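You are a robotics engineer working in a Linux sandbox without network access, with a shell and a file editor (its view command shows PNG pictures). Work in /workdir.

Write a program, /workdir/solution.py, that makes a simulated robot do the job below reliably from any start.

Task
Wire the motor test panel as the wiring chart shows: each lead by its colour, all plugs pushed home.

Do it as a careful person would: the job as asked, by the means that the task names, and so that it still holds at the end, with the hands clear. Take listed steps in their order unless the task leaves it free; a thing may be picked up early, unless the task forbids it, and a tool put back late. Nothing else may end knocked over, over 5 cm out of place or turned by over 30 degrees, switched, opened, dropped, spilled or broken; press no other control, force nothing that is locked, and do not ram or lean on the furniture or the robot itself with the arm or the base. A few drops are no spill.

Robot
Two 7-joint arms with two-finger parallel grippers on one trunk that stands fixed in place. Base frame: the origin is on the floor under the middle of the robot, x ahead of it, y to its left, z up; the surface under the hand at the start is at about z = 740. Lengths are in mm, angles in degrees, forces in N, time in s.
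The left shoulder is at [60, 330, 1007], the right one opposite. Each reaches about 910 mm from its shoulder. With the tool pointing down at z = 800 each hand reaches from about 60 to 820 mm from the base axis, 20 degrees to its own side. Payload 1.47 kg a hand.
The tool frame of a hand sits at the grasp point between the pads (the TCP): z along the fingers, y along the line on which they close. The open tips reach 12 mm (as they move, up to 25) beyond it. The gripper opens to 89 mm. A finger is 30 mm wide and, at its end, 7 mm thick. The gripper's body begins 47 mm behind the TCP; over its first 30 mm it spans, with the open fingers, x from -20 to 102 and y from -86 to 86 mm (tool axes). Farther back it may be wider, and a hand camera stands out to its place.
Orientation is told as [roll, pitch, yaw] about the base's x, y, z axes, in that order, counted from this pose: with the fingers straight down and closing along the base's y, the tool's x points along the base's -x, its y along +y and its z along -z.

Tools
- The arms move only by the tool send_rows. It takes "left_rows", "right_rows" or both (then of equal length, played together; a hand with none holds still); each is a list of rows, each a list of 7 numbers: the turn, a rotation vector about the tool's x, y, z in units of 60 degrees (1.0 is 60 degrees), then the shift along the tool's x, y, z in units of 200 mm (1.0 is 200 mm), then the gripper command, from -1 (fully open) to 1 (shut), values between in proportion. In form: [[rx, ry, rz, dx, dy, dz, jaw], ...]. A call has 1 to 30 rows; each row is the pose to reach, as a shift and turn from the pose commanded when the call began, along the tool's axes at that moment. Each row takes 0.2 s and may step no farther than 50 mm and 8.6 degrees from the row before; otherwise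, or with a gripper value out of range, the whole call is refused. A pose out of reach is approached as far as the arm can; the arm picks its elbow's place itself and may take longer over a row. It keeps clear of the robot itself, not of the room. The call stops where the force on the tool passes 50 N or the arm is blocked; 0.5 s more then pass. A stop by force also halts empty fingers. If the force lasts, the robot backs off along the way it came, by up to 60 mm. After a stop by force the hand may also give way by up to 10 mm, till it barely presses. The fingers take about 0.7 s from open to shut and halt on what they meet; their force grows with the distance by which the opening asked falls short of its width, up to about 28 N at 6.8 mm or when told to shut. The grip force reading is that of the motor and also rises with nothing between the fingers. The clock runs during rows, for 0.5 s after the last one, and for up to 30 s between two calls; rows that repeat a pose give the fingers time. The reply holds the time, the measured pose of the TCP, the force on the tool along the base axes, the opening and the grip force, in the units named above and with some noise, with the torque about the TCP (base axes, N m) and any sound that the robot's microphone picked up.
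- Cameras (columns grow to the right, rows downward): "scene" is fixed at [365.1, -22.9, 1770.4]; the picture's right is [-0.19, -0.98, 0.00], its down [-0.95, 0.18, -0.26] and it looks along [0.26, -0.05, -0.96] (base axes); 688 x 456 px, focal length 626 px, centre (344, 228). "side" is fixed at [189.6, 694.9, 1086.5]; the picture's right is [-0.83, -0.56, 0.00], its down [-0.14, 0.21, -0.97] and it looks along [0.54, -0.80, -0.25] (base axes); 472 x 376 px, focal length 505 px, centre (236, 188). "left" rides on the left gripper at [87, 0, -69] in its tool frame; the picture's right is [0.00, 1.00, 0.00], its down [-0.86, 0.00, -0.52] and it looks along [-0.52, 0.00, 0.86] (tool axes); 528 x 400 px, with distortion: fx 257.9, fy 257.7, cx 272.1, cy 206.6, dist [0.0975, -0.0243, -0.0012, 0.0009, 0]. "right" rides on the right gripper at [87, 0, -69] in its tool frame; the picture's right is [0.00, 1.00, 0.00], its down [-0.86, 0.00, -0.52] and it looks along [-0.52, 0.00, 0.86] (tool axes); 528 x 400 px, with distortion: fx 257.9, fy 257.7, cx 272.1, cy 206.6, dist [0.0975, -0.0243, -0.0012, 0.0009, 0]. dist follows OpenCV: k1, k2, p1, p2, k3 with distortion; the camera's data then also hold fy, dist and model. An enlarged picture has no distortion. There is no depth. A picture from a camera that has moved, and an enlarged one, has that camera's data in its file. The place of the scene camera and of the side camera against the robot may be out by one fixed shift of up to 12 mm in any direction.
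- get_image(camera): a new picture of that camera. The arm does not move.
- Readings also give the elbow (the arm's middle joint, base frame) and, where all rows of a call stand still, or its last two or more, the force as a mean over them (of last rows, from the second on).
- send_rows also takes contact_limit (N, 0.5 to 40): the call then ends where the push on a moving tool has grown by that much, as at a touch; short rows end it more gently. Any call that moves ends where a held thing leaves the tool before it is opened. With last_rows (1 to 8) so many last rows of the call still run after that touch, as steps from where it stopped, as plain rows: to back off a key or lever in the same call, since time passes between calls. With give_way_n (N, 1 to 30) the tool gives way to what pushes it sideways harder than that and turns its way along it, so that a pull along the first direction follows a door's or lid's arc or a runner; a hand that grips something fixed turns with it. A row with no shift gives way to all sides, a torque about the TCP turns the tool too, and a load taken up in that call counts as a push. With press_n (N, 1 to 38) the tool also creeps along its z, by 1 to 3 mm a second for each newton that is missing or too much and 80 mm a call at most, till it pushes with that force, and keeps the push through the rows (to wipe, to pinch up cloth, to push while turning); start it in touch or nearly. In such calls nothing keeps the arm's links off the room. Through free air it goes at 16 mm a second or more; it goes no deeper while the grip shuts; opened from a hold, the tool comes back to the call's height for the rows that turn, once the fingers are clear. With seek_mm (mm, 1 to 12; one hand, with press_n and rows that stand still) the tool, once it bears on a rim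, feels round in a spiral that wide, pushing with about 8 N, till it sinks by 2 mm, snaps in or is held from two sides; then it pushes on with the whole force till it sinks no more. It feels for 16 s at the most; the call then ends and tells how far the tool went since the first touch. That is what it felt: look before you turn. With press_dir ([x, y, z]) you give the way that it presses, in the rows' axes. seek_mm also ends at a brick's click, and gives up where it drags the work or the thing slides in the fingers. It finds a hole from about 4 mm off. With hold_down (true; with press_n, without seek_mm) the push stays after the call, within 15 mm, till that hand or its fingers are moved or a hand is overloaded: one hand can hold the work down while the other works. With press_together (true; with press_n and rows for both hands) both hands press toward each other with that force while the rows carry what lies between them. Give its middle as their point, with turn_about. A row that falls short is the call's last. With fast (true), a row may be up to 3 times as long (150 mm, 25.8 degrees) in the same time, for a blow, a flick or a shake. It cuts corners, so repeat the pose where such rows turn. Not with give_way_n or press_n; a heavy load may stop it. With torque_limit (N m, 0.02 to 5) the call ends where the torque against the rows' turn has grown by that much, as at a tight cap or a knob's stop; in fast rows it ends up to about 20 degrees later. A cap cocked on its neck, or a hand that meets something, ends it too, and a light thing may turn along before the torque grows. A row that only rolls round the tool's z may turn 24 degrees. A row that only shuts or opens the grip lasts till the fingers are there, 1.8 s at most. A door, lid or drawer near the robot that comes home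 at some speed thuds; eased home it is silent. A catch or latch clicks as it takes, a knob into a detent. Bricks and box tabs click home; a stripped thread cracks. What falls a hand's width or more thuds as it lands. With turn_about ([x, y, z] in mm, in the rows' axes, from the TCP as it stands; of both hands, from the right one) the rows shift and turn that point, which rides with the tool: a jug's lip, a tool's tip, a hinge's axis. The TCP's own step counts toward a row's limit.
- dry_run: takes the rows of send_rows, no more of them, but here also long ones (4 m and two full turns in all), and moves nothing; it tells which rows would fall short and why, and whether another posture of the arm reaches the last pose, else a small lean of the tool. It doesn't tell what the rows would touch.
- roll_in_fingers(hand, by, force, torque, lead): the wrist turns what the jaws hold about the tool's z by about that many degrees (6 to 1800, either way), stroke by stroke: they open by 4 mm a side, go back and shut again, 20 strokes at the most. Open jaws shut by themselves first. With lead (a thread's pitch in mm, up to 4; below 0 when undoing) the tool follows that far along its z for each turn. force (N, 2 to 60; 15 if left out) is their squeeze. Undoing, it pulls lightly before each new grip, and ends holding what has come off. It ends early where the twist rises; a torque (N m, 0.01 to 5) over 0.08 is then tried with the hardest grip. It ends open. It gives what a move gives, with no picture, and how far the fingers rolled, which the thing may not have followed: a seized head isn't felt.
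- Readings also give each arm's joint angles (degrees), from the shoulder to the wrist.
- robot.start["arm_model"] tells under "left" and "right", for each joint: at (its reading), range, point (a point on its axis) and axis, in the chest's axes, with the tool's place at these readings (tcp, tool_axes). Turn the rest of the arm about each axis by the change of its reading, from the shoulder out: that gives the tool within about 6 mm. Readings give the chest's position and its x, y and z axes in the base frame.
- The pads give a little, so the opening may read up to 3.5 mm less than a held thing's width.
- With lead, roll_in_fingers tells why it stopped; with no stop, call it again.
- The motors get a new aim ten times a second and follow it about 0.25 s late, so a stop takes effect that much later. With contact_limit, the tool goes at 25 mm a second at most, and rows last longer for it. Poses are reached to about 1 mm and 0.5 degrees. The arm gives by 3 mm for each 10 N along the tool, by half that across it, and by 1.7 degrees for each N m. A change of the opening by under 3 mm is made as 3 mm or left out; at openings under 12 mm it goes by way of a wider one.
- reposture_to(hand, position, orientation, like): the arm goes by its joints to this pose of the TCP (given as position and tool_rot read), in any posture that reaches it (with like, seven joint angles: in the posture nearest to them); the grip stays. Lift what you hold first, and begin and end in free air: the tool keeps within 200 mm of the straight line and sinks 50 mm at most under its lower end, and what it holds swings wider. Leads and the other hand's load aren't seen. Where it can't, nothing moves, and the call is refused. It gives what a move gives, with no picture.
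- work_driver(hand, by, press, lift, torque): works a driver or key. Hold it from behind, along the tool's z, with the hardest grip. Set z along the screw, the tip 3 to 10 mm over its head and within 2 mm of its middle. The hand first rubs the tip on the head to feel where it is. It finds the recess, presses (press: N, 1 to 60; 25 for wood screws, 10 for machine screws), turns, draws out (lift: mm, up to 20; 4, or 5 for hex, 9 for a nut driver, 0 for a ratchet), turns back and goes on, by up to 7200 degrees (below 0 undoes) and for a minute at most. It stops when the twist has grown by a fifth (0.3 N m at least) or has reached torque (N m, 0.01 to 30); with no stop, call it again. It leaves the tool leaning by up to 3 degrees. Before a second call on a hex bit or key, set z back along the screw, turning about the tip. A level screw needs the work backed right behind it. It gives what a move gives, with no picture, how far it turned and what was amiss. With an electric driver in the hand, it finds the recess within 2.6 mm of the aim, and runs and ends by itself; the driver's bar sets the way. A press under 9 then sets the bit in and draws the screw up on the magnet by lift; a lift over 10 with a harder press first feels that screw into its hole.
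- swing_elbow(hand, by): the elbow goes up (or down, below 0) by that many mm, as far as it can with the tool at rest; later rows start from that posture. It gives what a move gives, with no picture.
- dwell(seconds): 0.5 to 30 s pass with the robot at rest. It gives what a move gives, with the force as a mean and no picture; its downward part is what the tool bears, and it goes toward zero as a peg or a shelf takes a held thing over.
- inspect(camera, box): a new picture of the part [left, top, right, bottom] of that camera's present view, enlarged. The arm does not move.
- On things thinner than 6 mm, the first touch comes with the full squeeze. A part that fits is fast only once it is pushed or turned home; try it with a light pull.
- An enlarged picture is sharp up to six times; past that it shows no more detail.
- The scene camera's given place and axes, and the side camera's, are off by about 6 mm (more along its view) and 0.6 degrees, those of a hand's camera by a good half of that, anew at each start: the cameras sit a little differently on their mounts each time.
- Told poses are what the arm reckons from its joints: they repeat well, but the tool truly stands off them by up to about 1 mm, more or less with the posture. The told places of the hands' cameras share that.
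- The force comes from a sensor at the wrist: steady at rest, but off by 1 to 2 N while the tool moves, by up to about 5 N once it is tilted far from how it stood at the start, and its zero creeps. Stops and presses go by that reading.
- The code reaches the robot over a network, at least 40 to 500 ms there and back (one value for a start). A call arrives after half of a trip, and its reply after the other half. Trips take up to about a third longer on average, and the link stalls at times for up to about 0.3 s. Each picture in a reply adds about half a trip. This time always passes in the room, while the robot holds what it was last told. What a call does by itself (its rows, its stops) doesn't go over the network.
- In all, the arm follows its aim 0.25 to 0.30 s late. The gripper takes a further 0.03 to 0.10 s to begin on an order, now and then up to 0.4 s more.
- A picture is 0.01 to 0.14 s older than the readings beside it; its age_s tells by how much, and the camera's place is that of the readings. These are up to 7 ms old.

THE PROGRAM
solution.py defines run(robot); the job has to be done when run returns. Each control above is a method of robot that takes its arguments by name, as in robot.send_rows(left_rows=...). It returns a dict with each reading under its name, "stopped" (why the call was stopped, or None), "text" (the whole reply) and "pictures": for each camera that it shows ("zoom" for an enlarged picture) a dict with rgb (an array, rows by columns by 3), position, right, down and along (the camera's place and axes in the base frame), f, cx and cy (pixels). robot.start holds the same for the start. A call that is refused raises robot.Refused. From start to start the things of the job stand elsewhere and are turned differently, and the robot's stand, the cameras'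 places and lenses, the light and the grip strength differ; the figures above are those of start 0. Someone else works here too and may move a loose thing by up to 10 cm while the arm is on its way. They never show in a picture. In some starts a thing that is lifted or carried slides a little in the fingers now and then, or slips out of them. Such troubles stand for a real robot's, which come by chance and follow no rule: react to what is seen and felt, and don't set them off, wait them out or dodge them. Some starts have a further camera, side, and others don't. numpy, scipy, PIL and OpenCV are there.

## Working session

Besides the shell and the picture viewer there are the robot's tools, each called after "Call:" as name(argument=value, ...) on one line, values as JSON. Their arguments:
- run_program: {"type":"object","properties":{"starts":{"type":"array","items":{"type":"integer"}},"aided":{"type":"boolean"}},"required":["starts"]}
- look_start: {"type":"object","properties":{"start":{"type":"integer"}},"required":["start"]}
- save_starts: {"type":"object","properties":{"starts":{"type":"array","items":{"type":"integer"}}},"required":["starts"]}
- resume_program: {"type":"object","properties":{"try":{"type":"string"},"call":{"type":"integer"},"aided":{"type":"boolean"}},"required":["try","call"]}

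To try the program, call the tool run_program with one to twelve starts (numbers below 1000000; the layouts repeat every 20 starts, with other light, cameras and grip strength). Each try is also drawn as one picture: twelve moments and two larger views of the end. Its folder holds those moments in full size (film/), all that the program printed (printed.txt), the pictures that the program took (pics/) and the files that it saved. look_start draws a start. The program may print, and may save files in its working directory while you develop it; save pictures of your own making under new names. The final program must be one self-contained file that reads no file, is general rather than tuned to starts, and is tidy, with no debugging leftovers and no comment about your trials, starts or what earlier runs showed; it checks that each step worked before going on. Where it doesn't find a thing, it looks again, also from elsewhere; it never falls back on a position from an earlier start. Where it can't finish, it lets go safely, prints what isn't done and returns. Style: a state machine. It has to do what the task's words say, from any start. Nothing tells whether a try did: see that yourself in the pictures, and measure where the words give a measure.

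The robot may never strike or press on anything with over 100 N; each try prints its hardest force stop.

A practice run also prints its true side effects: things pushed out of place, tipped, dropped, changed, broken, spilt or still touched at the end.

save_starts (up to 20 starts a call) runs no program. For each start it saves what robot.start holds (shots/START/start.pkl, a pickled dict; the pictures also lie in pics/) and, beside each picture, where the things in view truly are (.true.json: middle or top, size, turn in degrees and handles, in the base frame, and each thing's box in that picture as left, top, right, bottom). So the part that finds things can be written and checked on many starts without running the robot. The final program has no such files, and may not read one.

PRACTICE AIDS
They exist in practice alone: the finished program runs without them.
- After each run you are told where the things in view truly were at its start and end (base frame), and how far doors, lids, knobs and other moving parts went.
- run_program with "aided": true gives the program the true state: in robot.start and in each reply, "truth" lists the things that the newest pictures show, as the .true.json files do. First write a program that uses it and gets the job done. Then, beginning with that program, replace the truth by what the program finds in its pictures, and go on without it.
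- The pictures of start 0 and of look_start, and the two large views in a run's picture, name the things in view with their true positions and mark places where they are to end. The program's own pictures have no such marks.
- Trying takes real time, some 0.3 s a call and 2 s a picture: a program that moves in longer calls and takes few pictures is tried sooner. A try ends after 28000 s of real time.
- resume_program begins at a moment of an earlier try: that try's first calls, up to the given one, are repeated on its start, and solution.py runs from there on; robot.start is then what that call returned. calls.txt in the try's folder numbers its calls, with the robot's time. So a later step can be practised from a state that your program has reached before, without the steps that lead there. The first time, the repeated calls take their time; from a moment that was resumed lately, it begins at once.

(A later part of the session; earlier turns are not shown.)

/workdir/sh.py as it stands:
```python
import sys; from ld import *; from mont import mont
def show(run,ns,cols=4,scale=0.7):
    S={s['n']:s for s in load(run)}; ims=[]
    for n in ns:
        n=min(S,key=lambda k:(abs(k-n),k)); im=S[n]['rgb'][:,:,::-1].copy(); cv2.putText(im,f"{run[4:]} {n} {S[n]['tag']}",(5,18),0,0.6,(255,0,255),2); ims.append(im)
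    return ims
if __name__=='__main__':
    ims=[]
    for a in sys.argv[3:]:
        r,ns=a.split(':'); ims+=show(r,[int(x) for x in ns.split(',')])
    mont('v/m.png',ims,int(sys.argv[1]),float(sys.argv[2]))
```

```bash
cd /workdir && grep -hE "push |neck gap|seat:|collar:" runs/016*/printed.txt | cut -c1-130 | head -150; sed -n '/^92[0-9] /,/^943 /p' runs/016_start2/log.txt | cut -c1-150 | head -30
```

```text
   collar: touched True at 0.0 abs 785.1 F [2.4 0.1 0.9]
   push 12.1 F [-1.2  0.2 16.7] 
   neck gap 6.0 at 6.6
   seat: pressed 0.2 F [-0.6  1.3 26.9] eased 0.4 heard: snap gap 5.5
   collar: touched True at 0.0 abs 785.2 F [-1.4  1.4 -0.5]
   push 11.9 F [-2.4 -1.  12.9] 
   neck gap 6.0 at 5.9
   seat: pressed 1.2 F [-1.6 -1.1 29.3] eased 1.4 heard: snap gap 6.0
   collar: touched True at 0.1 abs 785.6 F [-2.4  1.7  0. ]
   push 11.6 F [-2.   0.1 19.7] 
   neck gap 6.0 at 7.7
   seat: pressed -0.9 F [-2.3 -1.4 29.3] eased -0.8 heard: snap gap 6.8
   collar: touched True at 0.6 abs 786.0 F [0.2 1.1 0. ]
   push 11.9 F [-2.5 -1.9 16.2] 
   neck gap 5.5 at 6.9
   seat: pressed 0.5 F [-2.3 -1.4 31.4] eased 0.9 heard: snap gap 6.0
   collar: touched True at -0.4 abs 783.7 F [0.3 0.3 0. ]
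   push 12.2 F [-1.  -1.1 16.3] 
   neck gap 7.0 at 5.7
   seat: pressed 0.5 F [-1.  -1.5 26.5] eased 0.6 heard: snap gap 7.0
   collar: touched True at -0.2 abs 783.9 F [0.  0.2 0.2]
   push 11.8 F [-3.1 -0.8 16.1] 
   neck gap 5.9 at 7.9
   seat: pressed 0.6 F [-1.5  1.2 27.1] eased 0.9 heard: snap gap 5.5
   collar: touched True at -0.5 abs 783.8 F [ 0.3 -0.1  0.6]
   push 11.8 F [-2.5 -1.4  9.1] 
   neck gap 5.9 at 7.6
   seat: pressed 1.2 F [-1.9  0.6 26.2] eased 1.5 heard: snap gap 5.9
   collar: touched True at 0.5 abs 784.7 F [ 1.2 -0.5  0.2]
   push 13.9 F [-1.1 -0.6 15.1] 
   neck gap 6.3 at 5.4
   seat: pressed 0.3 F [-0.9 -2.5 28.5] eased 1.1 heard: snap gap 5.5
   collar: touched True at -0.2 abs 784.2 F [1.1 0.1 0. ]
   push 11.9 F [-1.9 -1.3 12.8] 
   neck gap 5.5 at 8.6
   seat: pressed 0.8 F [-2.2 -1.2 31.7] eased 1.2 heard: snap gap 6.3
   collar: touched True at -0.3 abs 783.9 F [ 0.7 -0.2  0.8]
   push 11.6 F [-2.  -0.8 10. ] 
   neck gap 5.5 at 9.4
   seat: pressed 0.7 F [ 0.   2.4 27.9] eased 0.9 heard: snap gap 5.2
   collar: touched True at 0.2 abs 784.9 F [ 0.2 -0.4 -0.4]
   push 12.0 F [-3.2 -1.3 16.4] 
   neck gap 6.3 at 7.0
   seat: pressed -0.4 F [-2.3 -1.6 33.3] eased -0.3 heard: snap gap 7.2
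   collar: touched True at -0.4 abs 784.6 F [ 0.3  0.  -0.5]
   push 11.8 F [-2.9 -0.9 13.7] 
   neck gap 6.3 at 7.5
   seat: pressed 1.6 F [-2.4 -1.9 38.1] eased 2.8 heard: snap gap 6.9
   collar: touched True at 0.0 abs 785.2 F [-0.3  0.  -0.4]
   push 15.0 F [-0.5  0.4 11.5] heard: snap
   neck gap 5.7 at 5.0
   seat: pressed 0.7 F [-1.4 -1.7 33.3] eased 0.8 heard: snap gap 6.3
   collar: touched True at 0.6 abs 786.6 F [ 0.1 -1.2  1. ]
   push 11.8 F [-0.7  1.7 15.7] 
   neck gap 5.7 at 8.0
   seat: pressed 1.0 F [-0.1  1.  35.2] eased 1.0 heard: snap gap 6.3
   collar: touched True at -0.3 abs 784.4 F [-0.7  1.4 -1.6]
   collar: touched True at -0.4 abs 784.7 F [-1.   0.4 -2.2]
   push 12.2 F [-1.9 -1.  19.9] 
   neck gap 6.9 at 4.9
   seat: pressed 0.5 F [-3.1 -1.5 26.9] eased 1.1 heard: snap gap 6.3
   collar: touched True at -0.5 abs 784.6 F [ 0.  -0.2 -1.5]
   push 11.7 F [-2.5 -0.7 13.1] 
   neck gap 5.7 at 8.6
   seat: pressed -0.1 F [-1.9  0.9 31.7] eased 0.4 heard: snap gap 5.7
   collar: touched True at -0.1 abs 784.7 F [-0.8 -0.4 -2.3]
   push 11.6 F [-0.1 -1.4 15.6] 
   neck gap 5.7 at 7.0
   seat: pressed 0.0 F [ 0.3  0.5 31.4] eased 0.2 heard: snap gap 6.0
   collar: touched True at -0.5 abs 783.6 F [0.  0.  1.1]
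   push 13.5 F [-1.1  0.3 12.2] heard: snap
   neck gap 2.8 at 6.5
   seat: pressed 1.1 F [-2.   0.9 29.1] eased 4.5 heard: snap gap 2.8
   collar: touched True at -1.4 abs 782.5 F [0.  0.3 1.1]
   push 12.0 F [-1.5  1.1 10.4] 
   neck gap 5.6 at 8.7
   seat: pressed 0.7 F [-0.2 -1.9 29.9] eased 0.9 heard: snap gap 5.6
   collar: touched True at -0.5 abs 784.1 F [-0.9 -0.7 -0.1]
   push 11.9 F [-2.2 -1.  11.2] 
   neck gap 6.0 at 8.2
   seat: pressed 0.6 F [-2.4 -1.  31.2] eased 1.0 heard: snap gap 6.9
   collar: touched True at -0.7 abs 784.1 F [-0.1 -0.6 -0.6]
   push 12.0 F [-1.4 -0.6 14.6] 
   neck gap 6.9 at 7.2
   seat: pressed 6.8 F [-2.  -1.5 38.4] eased 16.3  gap 6.4
   collar: touched True at -1.1 abs 783.7 F [ 0.1 -0.7 -0.5]
   push 12.4 F [-0.1  0.8 18.6] 
   neck gap 7.6 at 4.1
   seat: pressed -0.9 F [ 0.2  0.3 29.3] eased 30.3 heard: snapheard: pop gap 7.1
   collar: touched True at -0.6 abs 783.7 F [-0.2  0.4  1.3]
   push 14.3 F [-0.1  0.4  9.6] heard: snap
   neck gap 6.0 at 5.7
   seat: pressed 0.2 F [ 1.2  0.2 29.5] eased 0.1 heard: snap gap 6.0
   collar: touched True at -0.2 abs 784.2 F [0.7 2.  0. ]
   push 11.5 F [-1.5 -1.2 10. ] 
   neck gap 5.9 at 9.5
   seat: pressed 0.1 F [-1.5  0.2 31. ] eased 0.1 heard: snap gap 7.2
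   collar: touched True at -0.5 abs 784.3 F [ 0.6 -1.8  1.3]
   push 11.6 F [-1.7  1.1 13. ] 
   neck gap 5.9 at 8.3
   seat: pressed 0.6 F [-1.4  2.4 28.4] eased 0.9 heard: snap gap 5.9
   collar: touched True at -0.3 abs 784.1 F [1.8 2.8 0.2]
   push 11.9 F [-2.  -0.8 15.3] 
   neck gap 5.9 at 9.0
   seat: pressed 0.2 F [-0.3 -1.6 28.1] eased 0.1 heard: snap gap 5.6
   collar: touched True at -0.5 abs 784.6 F [ 0.4 -1.7  0.5]
   push 12.0 F [-2.1  1.9 12.9] 
   neck gap 6.5 at 7.3
   seat: pressed 1.1 F [-2.5  1.8 30.4] eased 1.5 heard: snap gap 6.8
   collar: touched True at 0.5 abs 785.2 F [ 0.6 -1.7  1.1]
   push 14.0 F [-0.8  0.5  8.7] 
   neck gap 5.6 at 4.7
   seat: pressed 0.7 F [-0.6  0.7 32.7] eased 1.2 heard: snap gap 6.5
   collar: touched True at -0.3 abs 784.0 F [0.1 0.1 0.6]
   push 13.1 F [-1.2  1.1  9.3] 
   neck gap 5.5 at 7.1
   seat: pressed 0.8 F [-2.6  1.3 31.8] eased 1.0 heard: snap gap 6.5
   collar: touched True at 0.2 abs 784.8 F [-0.3 -0.5 -0.1]
   push 16.0 F [ 0.  -0.2 11.2] heard: snap
   neck gap 6.8 at 2.7
   seat: pressed 0.0 F [-2.7 -0.7 33.4] eased 0.1 heard: snap gap 7.2
   collar: touched True at 0.4 abs 785.3 F [-0.5 -0.5 -0.1]
   push 12.2 F [-1.6 -1.5 12.2] 
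   neck gap 6.8 at 5.8
   seat: pressed -1.0 F [-2.3 -1.2 31.5] eased -0.8 heard: snap gap 7.2
   collar: touched True at 0.1 abs 785.0 F [-0.7 -0.8  0.3]
   push 10.5 F [-0.3 -0.8 19.4] 
   neck gap 6.5 at 9.8
   seat: pressed 0.0 F [-1.  -0.5 33.7] eased 0.1 heard: snap gap 7.2
   collar: touched True at 0.3 abs 785.1 F [-0.2  0.1 -0.1]
   push 11.6 F [-2.3 -0.8 14.1] 
   neck gap 5.5 at 9.8
   seat: pressed -0.4 F [-0.5  1.7 30.4] eased -0.2 heard: snap gap 5.5
   collar: touched True at 0.4 abs 785.6 F [-0.5 -0.6 -0.1]
   push 10.4 F [-1.6 -2.2 20.4] 
   neck gap 6.0 at 10.2
   seat: pressed -0.3 F [-1.4 -0.3 33.5] eased -0.0 heard: snap gap 6.8
920 t=1615.2 send r [489.5, 119.8, 828.0] [-0.6, -35.5, 90.1] F[-0.9 -1.6  8.3] g11.6 q[ 76  36 -41 108  80  47  74] el[ 144 -139 1220]  
921 t=1616.7 send r [489.5, 120.6, 826.0] [-0.7, -35.6, 90.2] F[-0.7 -0.9  9.1] g11.6 q[ 76  36 -41 108  81  46  74] el[ 144 -139 1219]  
922 t=1618.2 send r [489.6, 120.7, 825.9] [-0.6, -35.7, 90.2] F[-2.7 -2.9 13.6] g11.6 q[ 76  36 -41 107  81  47  74] el[ 145 -139 1219]  
923 t=1619.7 send r [489.5, 120.7, 825.6] [-0.9, -36.0, 90.4] F[-1.3 -1.5 16.6] g11.6 q[ 76  36 -41 108  82  46  73] el[ 145 -139 1219]  
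924 t=1621.2 send r [489.3, 121.4, 823.0] [-0.9, -36.2, 90.4] F[-1.  -0.5 16.5] g11.6 q[ 75  37 -40 108  82  46  73] el[ 145 -138 1218]  
925 t=1622.7 send r [489.2, 121.8, 821.1] [-1.1, -36.2, 90.4] F[-0.1 -0.  17.7] g11.6 q[ 75  37 -40 108  82  46  72] el[ 146 -137 1217]  
926 t=1624.3 send r [489.0, 122.1, 821.3] [-1.1, -35.8, 90.3] F[6.  5.5 2.9] g11.6 q[ 76  37 -40 108  82  46  73] el[ 145 -138 1218]  
927 t=1625.8 send r [489.2, 122.2, 821.3] [-0.9, -35.6, 90.3] F[3.1 2.9 2.9] g11.6 q[ 75  37 -40 107  81  46  74] el[ 145 -137 1217]  
928 t=1627.3 send r [489.4, 122.7, 821.5] [-0.6, -35.2, 90.1] F[1.5 0.4 2.1] g11.6 q[ 75  37 -40 107  81  46  74] el[ 145 -137 1217]  
929 t=1628.8 send r [489.3, 122.7, 821.5] [-0.6, -35.1, 90.0] F[ 2.6  1.4 -0.8] g11.6 q[ 76  37 -40 107  81  46  74] el[ 145 -137 1217]  
930 t=1630.3 send r [489.5, 122.8, 821.5] [-0.4, -35.0, 90.0] F[ 0.7 -0.1 -0.2] g11.6 q[ 75  37 -40 107  80  46  75] el[ 146 -136 1216]  
931 t=1631.8 send r [489.4, 122.9, 821.6] [-0.4, -35.0, 90.0] F[-0.3 -0.5 -0.6] g23.2 q[ 75  37 -40 107  80  46  75] el[ 146 -136 1216]  
932 t=1634.5 send r [488.8, 142.2, 844.8] [0.0, -34.7, 89.7] F[-2.  -3.3 -7.6] g23.2 q[ 77  36 -41 104  76  47  80] el[ 141 -137 1219]  
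933 t=1636.2 send r [490.2, 142.2, 845.9] [-0.4, -34.8, 89.8] F[-0.7 -3.2 -3.9] g7.6 q[ 77  36 -41 104  76  47  80] el[ 141 -138 1219]  
934 t=1637.9 send r [490.3, 142.3, 845.9] [-0.3, -34.8, 89.8] F[-2.6 -5.2 -0.8] g7.6 q[ 76  36 -41 104  76  47  80] el[ 142 -138 1219]  
935 t=1639.6 send r [490.5, 142.4, 845.9] [-0.4, -35.1, 89.9] F[-4.  -5.2  1.9] g7.6 q[ 76  36 -41 104  77  47  80] el[ 142 -138 1219]  
936 t=1641.3 send r [490.5, 142.4, 845.9] [-0.5, -35.3, 90.0] F[-3.9 -4.9  5.7] g7.6 q[ 76  36 -40 104  77  46  80] el[ 142 -138 1219]  
937 t=1643.0 send r [490.6, 142.4, 845.9] [-0.7, -35.5, 90.1] F[-4.1 -5.5 10.6] g7.6 q[ 77  37 -42 104  78  47  79] el[ 140 -136 1218]  
938 t=1644.7 send r [490.5, 142.4, 845.9] [-0.9, -35.7, 90.2] F[-4.8 -5.8 14.6] g7.6 q[ 77  37 -42 104  79  47  79] el[ 140 -136 1218]  
939 t=1646.4 send r [490.5, 142.3, 845.8] [-1.1, -35.9, 90.3] F[-5.1 -5.7 18.4] g7.6 q[ 77  37 -42 104  79  47  78] el[ 140 -137 1219]  
940 t=1648.1 send r [490.4, 142.2, 845.8] [-1.2, -36.0, 90.4] F[-4.5 -4.9 20.5] g7.6 q[ 77  36 -42 105  79  46  78] el[ 140 -137 1219]  
941 t=1649.7 send r [489.4, 141.2, 840.9] [-1.3, -36.1, 90.5] F[-1.8 -3.  21.7] g7.6 q[ 77  36 -41 105  80  46  77] el[ 141 -137 1219]  ['heard: snap'
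942 t=1651.6 send r [490.3, 142.3, 856.8] [-1.5, -36.2, 90.6] F[ 0.  -0.6 -0.6] g7.1 q[ 77  35 -42 105  78  46  79] el[ 138 -143 1225]  ['heard: pop',
943 t=1653.1 send r [490.3, 142.1, 858.8] [-1.4, -36.1, 90.5] F[-0.1 -0.5 -0.9] g7.1 q[ 77  35 -42 105  77  46  79] el[ 138 -143 1225]  ['stops so far
```

```bash
cd /workdir && grep -nE "^-- |seat:|neck|plan|carry|released" runs/016_start2/printed.txt | sed -n '/yellow/,$p' | grep -B8 -A8 -E "eased (16|30)" | cut -c1-200; grep -E "^(7[0-9][0-9]|8[0-9][0-9]) " runs/016_start2/log.txt | awk '{print}' | grep -B14 -A16 "F\[.*3[0-9]\.[0-9]\] g6.4" | cut -c1-170 | head -60
```

```text
362:-- 1413s #812 LAY green [1647]
364:-- 1429s #819 REGRASP green [1669]
369:-- 1444s #828 CARRY green [1684]
370:   carry cost 12.8 to heading 270 top 880
371:-- 1464s #834 ENTER green [1716]
379:-- 1494s #850 PUSH green [1765]
381:-- 1508s #859 SEAT green [1781]
382:   neck gap 6.9 at 7.2
383:   seat: pressed 6.8 F [-2.  -1.5 38.4] eased 16.3  gap 6.4
384:-- 1539s #877 PULL green [1856]
390:-- 1553s #885 ENTER green [1897]
405:-- 1614s #919 PUSH green [2053]
407:-- 1630s #930 SEAT green [2097]
408:   neck gap 7.6 at 4.1
409:   seat: pressed -0.9 F [ 0.2  0.3 29.3] eased 30.3 heard: snapheard: pop gap 7.1
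410:-- 1659s #948 PULL green [2166]
412:-- 1666s #951 RELEASE green [2179]
413:   released free True at [489.6 140.3 794.7] h-180 p-90 err [   6.6   33.3 -152.3] tilt 22
414:-- 1676s #956 CHOOSE green [2201]
415:-- 1676s #956 FIND black [2201]
417:-- 1685s #965 PLAN black [2214]
418:   plan right Grasp(angle=35, station=29.5, flipped=False, gap=26.0, cost=0.0) cost 13.1 (12.0) [336.7 146.8 746.5] 146 -> None MOTOR OUT None
419:-- 1685s #965 TAKE black [2215]
757 t=1327.2 send r [571.1, -55.6, 822.2] [-0.5, -35.7, 30.0] F[-1.5 -0.4  4.2] g11.6 q[-101  -34  134  121   98   14  102] el[ 135 -149 1231]  
758 t=1328.7 send r [571.0, -55.3, 820.8] [-0.6, -35.9, 30.0] F[-2.1 -1.3  7.4] g11.6 q[-101  -34  134  121   99   14  101] el[ 135 -148 1230]  
759 t=1330.2 send r [570.9, -55.2, 819.7] [-0.6, -36.1, 29.9] F[-3.3 -1.8 10.6] g11.6 q[-101  -34  134  121  100   14  100] el[ 135 -147 1230]  
760 t=1331.6 send r [571.0, -55.0, 819.9] [-0.7, -35.7, 30.1] F[ 1.6 -0.7  0.2] g11.6 q[-101  -34  134  121   99   14  102] el[ 135 -147 1230]  
761 t=1333.2 send r [569.5, -55.0, 819.9] [-0.8, -35.7, 30.6] F[-0.3 -0.7 -0.3] g23.7 q[-101  -34  134  121   99   14  101] el[ 135 -148 1230]  
762 t=1336.0 send r [586.7, -44.1, 850.6] [-0.8, -35.7, 30.6] F[-0.9 -0.6 -0.6] g23.7 q[-101  -32  132  119   86   15  113] el[ 133 -154 1236]  
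763 t=1337.7 send r [586.9, -44.8, 850.4] [-0.8, -35.7, 30.6] F[-0.7 -1.4 -0.4] g6.0 q[-101  -32  132  119   86   15  113] el[ 133 -154 1236]  
764 t=1339.4 send r [587.3, -44.8, 850.4] [-0.8, -35.8, 30.6] F[-2.6 -2.3  6.7] g6.0 q[-101  -32  132  119   86   15  112] el[ 133 -154 1236]  
765 t=1341.1 send r [587.3, -45.0, 850.4] [-0.7, -36.1, 30.5] F[-3.2 -2.  11.2] g6.0 q[-101  -32  132  119   87   15  112] el[ 134 -154 1236]  
766 t=1342.8 send r [587.2, -45.1, 848.3] [-0.8, -36.3, 30.5] F[-1.6 -1.9 11.9] g6.0 q[-101  -33  132  119   88   15  110] el[ 134 -153 1235]  
767 t=1344.5 send r [587.2, -45.3, 846.3] [-0.6, -36.3, 30.4] F[-3.6 -1.6 16. ] g6.0 q[-101  -33  132  119   89   15  109] el[ 135 -153 1234]  ['heard: snap']
768 t=1346.2 send r [587.1, -45.5, 846.2] [-0.6, -36.7, 30.4] F[-3.7 -1.9 21.8] g6.0 q[-101  -33  132  119   90   15  108] el[ 135 -153 1234]  
769 t=1347.9 send r [586.8, -45.7, 846.2] [-0.7, -36.9, 30.4] F[-2.6 -1.9 24.2] g6.0 q[-101  -33  133  119   91   15  108] el[ 135 -153 1234]  
770 t=1349.6 send r [586.7, -46.3, 846.1] [-0.7, -37.2, 30.3] F[-2.7 -1.8 28.5] g6.0 q[-101  -33  133  119   92   14  106] el[ 135 -153 1234]  
771 t=1351.3 send r [586.5, -46.6, 845.1] [-0.6, -37.2, 30.3] F[-4.  -2.  30.9] g6.4 q[-101  -33  133  119   93   14  106] el[ 135 -152 1234]  
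772 t=1353.0 send r [585.6, -47.0, 842.8] [-0.6, -37.3, 30.3] F[-3.2 -1.6 30.6] g6.9 q[-102  -33  133  119   94   14  105] el[ 136 -152 1233]  
773 t=1354.8 send r [583.8, -47.4, 843.1] [-0.9, -36.5, 30.6] F[5.2 0.6 4.8] g6.9 q[-101  -33  132  119   92   15  107] el[ 133 -152 1234]  
774 t=1356.3 send r [584.0, -47.3, 843.2] [-0.8, -36.1, 30.7] F[2.6 0.2 1.4] g6.9 q[-101  -33  132  119   90   15  109] el[ 133 -152 1234]  
775 t=1357.8 send r [584.1, -47.3, 843.2] [-0.8, -35.9, 30.7] F[ 1.6 -0.3  1. ] g6.9 q[-101  -33  132  119   90   15  109] el[ 133 -151 1234]  
776 t=1359.3 send r [582.9, -48.1, 841.8] [-0.9, -35.4, 30.7] F[-0.4 -0.6 -0.2] g22.8 q[-100  -33  132  120   88   16  110] el[ 133 -151 1234]  
777 t=1361.6 send r [570.2, -55.0, 861.6] [-0.9, -35.4, 30.7] F[-0.8 -0.6 -0.6] g22.8 q[-97 -28 129 124  82  14 114] el[ 121 -171 1251] {'contact_limit': 4} 
778 inspect {'camera': 'right', 'box': [168, 118, 361, 264]} [RELEASE]
779 t=1368.1 send r [547.7, -68.2, 974.1] [-1.0, -35.4, 30.7] F[-0.9 -0.8 -0.6] g22.8 q[-58 -19  86 130  50  22 141] el[  54 -223 1285] {'contact_limit': 4} 
780 get_image {'camera': 'scene'} [RELEASE]
781 t=1371.0 repo r [445.5, -253.9, 980.4] [0.1, 31.3, 90.0] F[ 0.5  0.  -0.6] g22.8 q[-54 -25  73 124  -7  72 108] el[  37 -212 1279] like_err 0  
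782 t=1372.9 send r [445.6, -253.6, 980.3] [0.1, 31.2, 90.0] F[ 0.4 -0.1 -0.5] g88.8 q[-54 -25  73 124  -7  72 108] el[  37 -212 1280]  
783 inspect {'camera': 'right', 'box': [0, 0, 285, 216]} [FIND]
784 inspect {'camera': 'right', 'box': [243, 0, 528, 216]} [FIND]
785 inspect {'camera': 'right', 'box': [0, 184, 285, 400]} [FIND]
786 inspect {'camera': 'right', 'box': [243, 184, 528, 400]} [FIND]
787 inspect {'camera': 'right', 'box': [187, 207, 279, 277]} [FIND]
```

```bash
cd /workdir && sed -n '/^83[3-9] /,/^880 /p' runs/016_start2/log.txt | cut -c1-150 | head -48; python3 sh.py 3 0.9 016_start2:835,836,877,886,887,952
```

```text
833 t=1460.9 send r [476.2, 73.2, 862.2] [-0.5, -21.4, 80.3] F[ 0.1 -0.8 -0.8] g12.5 q[ 92  32 -57 113  60  45 100] el[  99 -151 1241] {'contact_limit
834 t=1463.8 send r [490.7, 119.5, 856.7] [0.1, -35.2, 89.6] F[ 0.2 -0.7 -1. ] g12.5 q[ 78  34 -45 107  77  49  78] el[ 136 -147 1229] {'contact_limit
835 inspect {'camera': 'right', 'box': [156, 192, 378, 360]} [ENTER]
836 inspect {'camera': 'right', 'box': [59, 0, 339, 213]} [ENTER]
837 t=1466.8 send r [489.0, 118.1, 840.3] [-0.3, -34.8, 89.9] F[ 0.1 -0.9 -1.1] g12.5 q[ 78  35 -44 108  78  48  77] el[ 138 -142 1224]  
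838 t=1468.5 send r [486.0, 118.9, 838.5] [-0.3, -34.8, 89.9] F[ 0.  -0.8 -1.1] g12.5 q[ 78  35 -43 108  79  47  76] el[ 137 -142 1225]  
839 t=1471.3 send r [486.0, 118.6, 830.4] [-0.3, -34.8, 89.9] F[-0.1 -0.6 -0.6] g12.5 q[ 78  36 -44 108  80  48  75] el[ 137 -137 1220] {'contact_limi
840 t=1472.8 send r [486.2, 118.3, 834.1] [-0.3, -34.8, 89.8] F[-0.1 -0.8 -1.2] g12.5 q[ 78  36 -44 108  80  48  76] el[ 136 -138 1222]  
841 t=1474.5 send r [488.8, 119.2, 831.5] [-0.3, -34.8, 89.9] F[-0.1 -0.8 -1. ] g12.5 q[ 78  37 -44 108  80  48  76] el[ 138 -136 1219]  
842 t=1476.0 send r [489.4, 118.3, 831.8] [-0.3, -34.8, 89.9] F[-0.1 -0.8 -1. ] g12.5 q[ 78  37 -44 108  80  48  76] el[ 139 -137 1219]  
843 t=1477.5 send r [490.2, 119.2, 830.5] [-0.3, -34.8, 89.9] F[-0.2 -0.7 -1.1] g12.5 q[ 78  37 -44 107  80  48  76] el[ 139 -136 1218]  
844 t=1484.6 send r [490.1, 119.0, 830.5] [-0.3, -34.8, 89.8] F[ 0.2 -0.7 -1.2] g12.5 q[ 77  37 -43 107  80  48  76] el[ 141 -137 1219] {'contact_limi
845 t=1486.1 send r [489.2, 118.0, 832.3] [-0.3, -34.8, 89.9] F[-0.1 -0.8 -1.3] g12.5 q[ 77  36 -43 108  80  48  76] el[ 140 -139 1221]  
846 t=1487.6 send r [490.2, 118.8, 833.6] [-0.3, -34.8, 89.8] F[ 0.1 -0.9 -1.3] g12.5 q[ 77  36 -43 107  79  48  76] el[ 140 -139 1220]  
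847 t=1489.1 send r [488.9, 118.5, 831.7] [-0.3, -34.8, 89.9] F[ 0.1 -0.8 -1.1] g12.5 q[ 77  36 -43 108  80  47  76] el[ 140 -138 1220]  
848 t=1491.2 send r [489.2, 119.4, 828.3] [-0.3, -34.8, 89.8] F[ 0.2  0.5 -0.8] g12.5 q[ 77  37 -42 107  80  47  75] el[ 141 -137 1219] {'contact_limi
849 t=1492.7 send r [489.5, 119.6, 826.6] [-0.3, -34.9, 89.9] F[-0.1 -0.  -0.2] g12.5 q[ 77  37 -42 107  80  47  75] el[ 142 -136 1218]  
850 t=1494.2 send r [489.7, 119.5, 825.4] [-0.3, -35.0, 89.9] F[-1.2 -1.2  3.1] g12.5 q[ 77  37 -42 107  80  47  75] el[ 142 -136 1217]  
851 t=1495.7 send r [489.4, 119.7, 821.7] [-0.3, -34.9, 89.9] F[-0.7 -1.   2.4] g12.5 q[ 76  37 -42 107  81  47  74] el[ 143 -135 1216]  
852 t=1497.2 send r [489.2, 119.6, 820.5] [-0.4, -35.1, 89.9] F[-0.5 -0.8  4.6] g12.5 q[ 76  38 -42 107  81  47  74] el[ 143 -135 1216]  
853 t=1498.7 send r [489.3, 119.4, 819.6] [-0.5, -35.2, 89.9] F[-1.5 -2.6  8.2] g12.5 q[ 76  38 -42 107  82  47  74] el[ 144 -135 1215]  
854 t=1500.2 send r [489.4, 119.7, 818.7] [-0.6, -35.6, 90.1] F[-1.8 -1.9 10.8] g12.5 q[ 76  38 -41 108  82  47  73] el[ 145 -135 1215]  
855 t=1501.7 send r [489.4, 119.5, 818.0] [-0.7, -35.8, 90.1] F[-1.4 -1.4 13.4] g12.5 q[ 76  38 -41 108  83  47  72] el[ 145 -135 1215]  
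856 t=1503.3 send r [488.9, 119.4, 818.1] [-0.8, -35.2, 89.9] F[3.1 1.3 2.6] g12.5 q[ 76  37 -41 108  82  46  73] el[ 143 -135 1216]  
857 t=1504.8 send r [488.9, 119.4, 818.2] [-0.6, -34.9, 89.8] F[2.3 0.3 1. ] g12.5 q[ 76  38 -41 108  82  46  74] el[ 144 -135 1215]  
858 t=1506.3 send r [489.0, 119.4, 818.2] [-0.5, -34.9, 89.9] F[ 2.5  1.5 -0.4] g12.5 q[ 76  38 -41 108  81  46  74] el[ 144 -135 1215]  
859 t=1507.8 send r [489.1, 119.4, 818.3] [-0.3, -34.8, 89.9] F[ 0.8 -0.   0. ] g12.5 q[ 76  38 -41 107  81  47  74] el[ 144 -134 1215]  
860 t=1509.3 send r [488.6, 120.3, 818.3] [-0.3, -34.8, 89.9] F[ 0.1 -0.6 -0.7] g22.8 q[ 76  38 -41 107  81  47  74] el[ 144 -134 1215]  
861 t=1512.2 send r [485.8, 139.4, 843.4] [0.2, -34.3, 89.5] F[ -2.   -3.8 -10.9] g22.8 q[ 78  36 -42 105  77  47  80] el[ 138 -137 1219]  
862 t=1513.9 send r [490.0, 137.7, 849.4] [-0.2, -34.4, 89.7] F[-1.1 -6.1 -5. ] g6.9 q[ 78  36 -42 104  76  47  81] el[ 138 -138 1221]  
863 t=1515.6 send r [490.5, 137.5, 849.3] [-0.2, -34.7, 89.8] F[-3.  -7.5  2.2] g6.9 q[ 77  36 -42 104  76  48  80] el[ 140 -139 1221]  
864 t=1517.3 send r [490.6, 137.6, 849.4] [-0.3, -35.0, 89.9] F[-3.3 -7.4  6.3] g6.9 q[ 77  36 -42 104  77  48  80] el[ 140 -139 1221]  
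865 t=1519.0 send r [490.5, 137.4, 849.3] [-0.6, -35.2, 90.0] F[-2.1 -5.7  9.4] g6.9 q[ 77  36 -42 105  77  47  79] el[ 140 -140 1222]  
866 t=1520.7 send r [491.0, 137.3, 849.3] [-0.6, -35.5, 90.1] F[-4.5 -6.7 15.2] g6.9 q[ 77  36 -42 105  77  47  79] el[ 141 -140 1221]  
867 t=1522.4 send r [491.0, 137.2, 849.2] [-0.9, -35.7, 90.2] F[-2.8 -4.6 16.8] g6.9 q[ 77  36 -42 105  78  47  78] el[ 140 -140 1222]  
868 t=1524.1 send r [491.0, 137.1, 849.1] [-0.9, -35.9, 90.3] F[-4.5 -6.3 21.4] g6.9 q[ 78  36 -43 105  79  48  78] el[ 138 -137 1220]  
869 t=1525.8 send r [491.1, 136.9, 849.1] [-1.0, -36.0, 90.3] F[-4.  -5.5 23.7] g6.9 q[ 78  36 -43 105  79  48  78] el[ 138 -138 1220]  
870 t=1527.5 send r [491.0, 136.8, 849.0] [-1.2, -36.3, 90.4] F[-4.  -5.3 27.5] g6.9 q[ 78  36 -43 105  80  47  77] el[ 138 -138 1221]  
871 t=1529.6 send r [488.0, 133.3, 844.9] [-0.8, -34.9, 90.0] F[ 4.3 -0.4 -5.7] g6.9 q[ 78  36 -43 106  78  47  78] el[ 136 -138 1222]  
872 t=1531.1 send r [488.1, 133.5, 845.0] [-0.5, -34.6, 89.9] F[ 2.8 -1.8 -7.5] g6.9 q[ 78  36 -43 106  78  47  79] el[ 137 -138 1221]  
873 t=1532.6 send r [488.5, 135.7, 848.9] [-0.4, -34.7, 90.0] F[ 1.2 -2.4 -7.2] g6.4 q[ 78  36 -43 105  77  48  80] el[ 137 -139 1222]  
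874 t=1534.1 send r [488.5, 136.4, 849.3] [-0.3, -34.6, 90.0] F[ 0.7 -3.1 -7.2] g6.4 q[ 78  36 -43 105  77  48  80] el[ 137 -138 1222]  
875 t=1536.3 send r [489.7, 136.3, 853.7] [-0.3, -35.1, 90.0] F[-0.2 -0.5 -1.2] g6.4 q[ 78  36 -43 105  77  48  80] el[ 137 -140 1223]  
876 t=1538.6 send r [490.1, 137.7, 858.5] [-0.3, -34.9, 90.0] F[-0.3 -0.7 -1.1] g6.4 q[ 78  35 -43 105  76  48  81] el[ 136 -141 1224]  
877 inspect {'camera': 'right', 'box': [221, 118, 315, 189]} [SEAT]
878 t=1540.8 send r [490.1, 137.6, 858.3] [-0.3, -34.9, 90.0] F[-0.3 -0.6 -1.1] g22.8 q[ 78  35 -43 105  76  48  81] el[ 136 -141 1224]  
879 t=1543.9 send r [489.1, 119.9, 831.1] [-0.3, -34.9, 90.0] F[-0.2 -0.8 -0.8] g22.8 q[ 76  36 -42 107  79  47  76] el[ 142 -140 1221] {'contact_limi
880 t=1545.4 send r [489.3, 119.7, 831.1] [-0.3, -34.9, 90.0] F[-0.1 -0.8 -0.7] g12.0 q[ 76  36 -42 107  79  47  76] el[ 142 -140 1221]  
```

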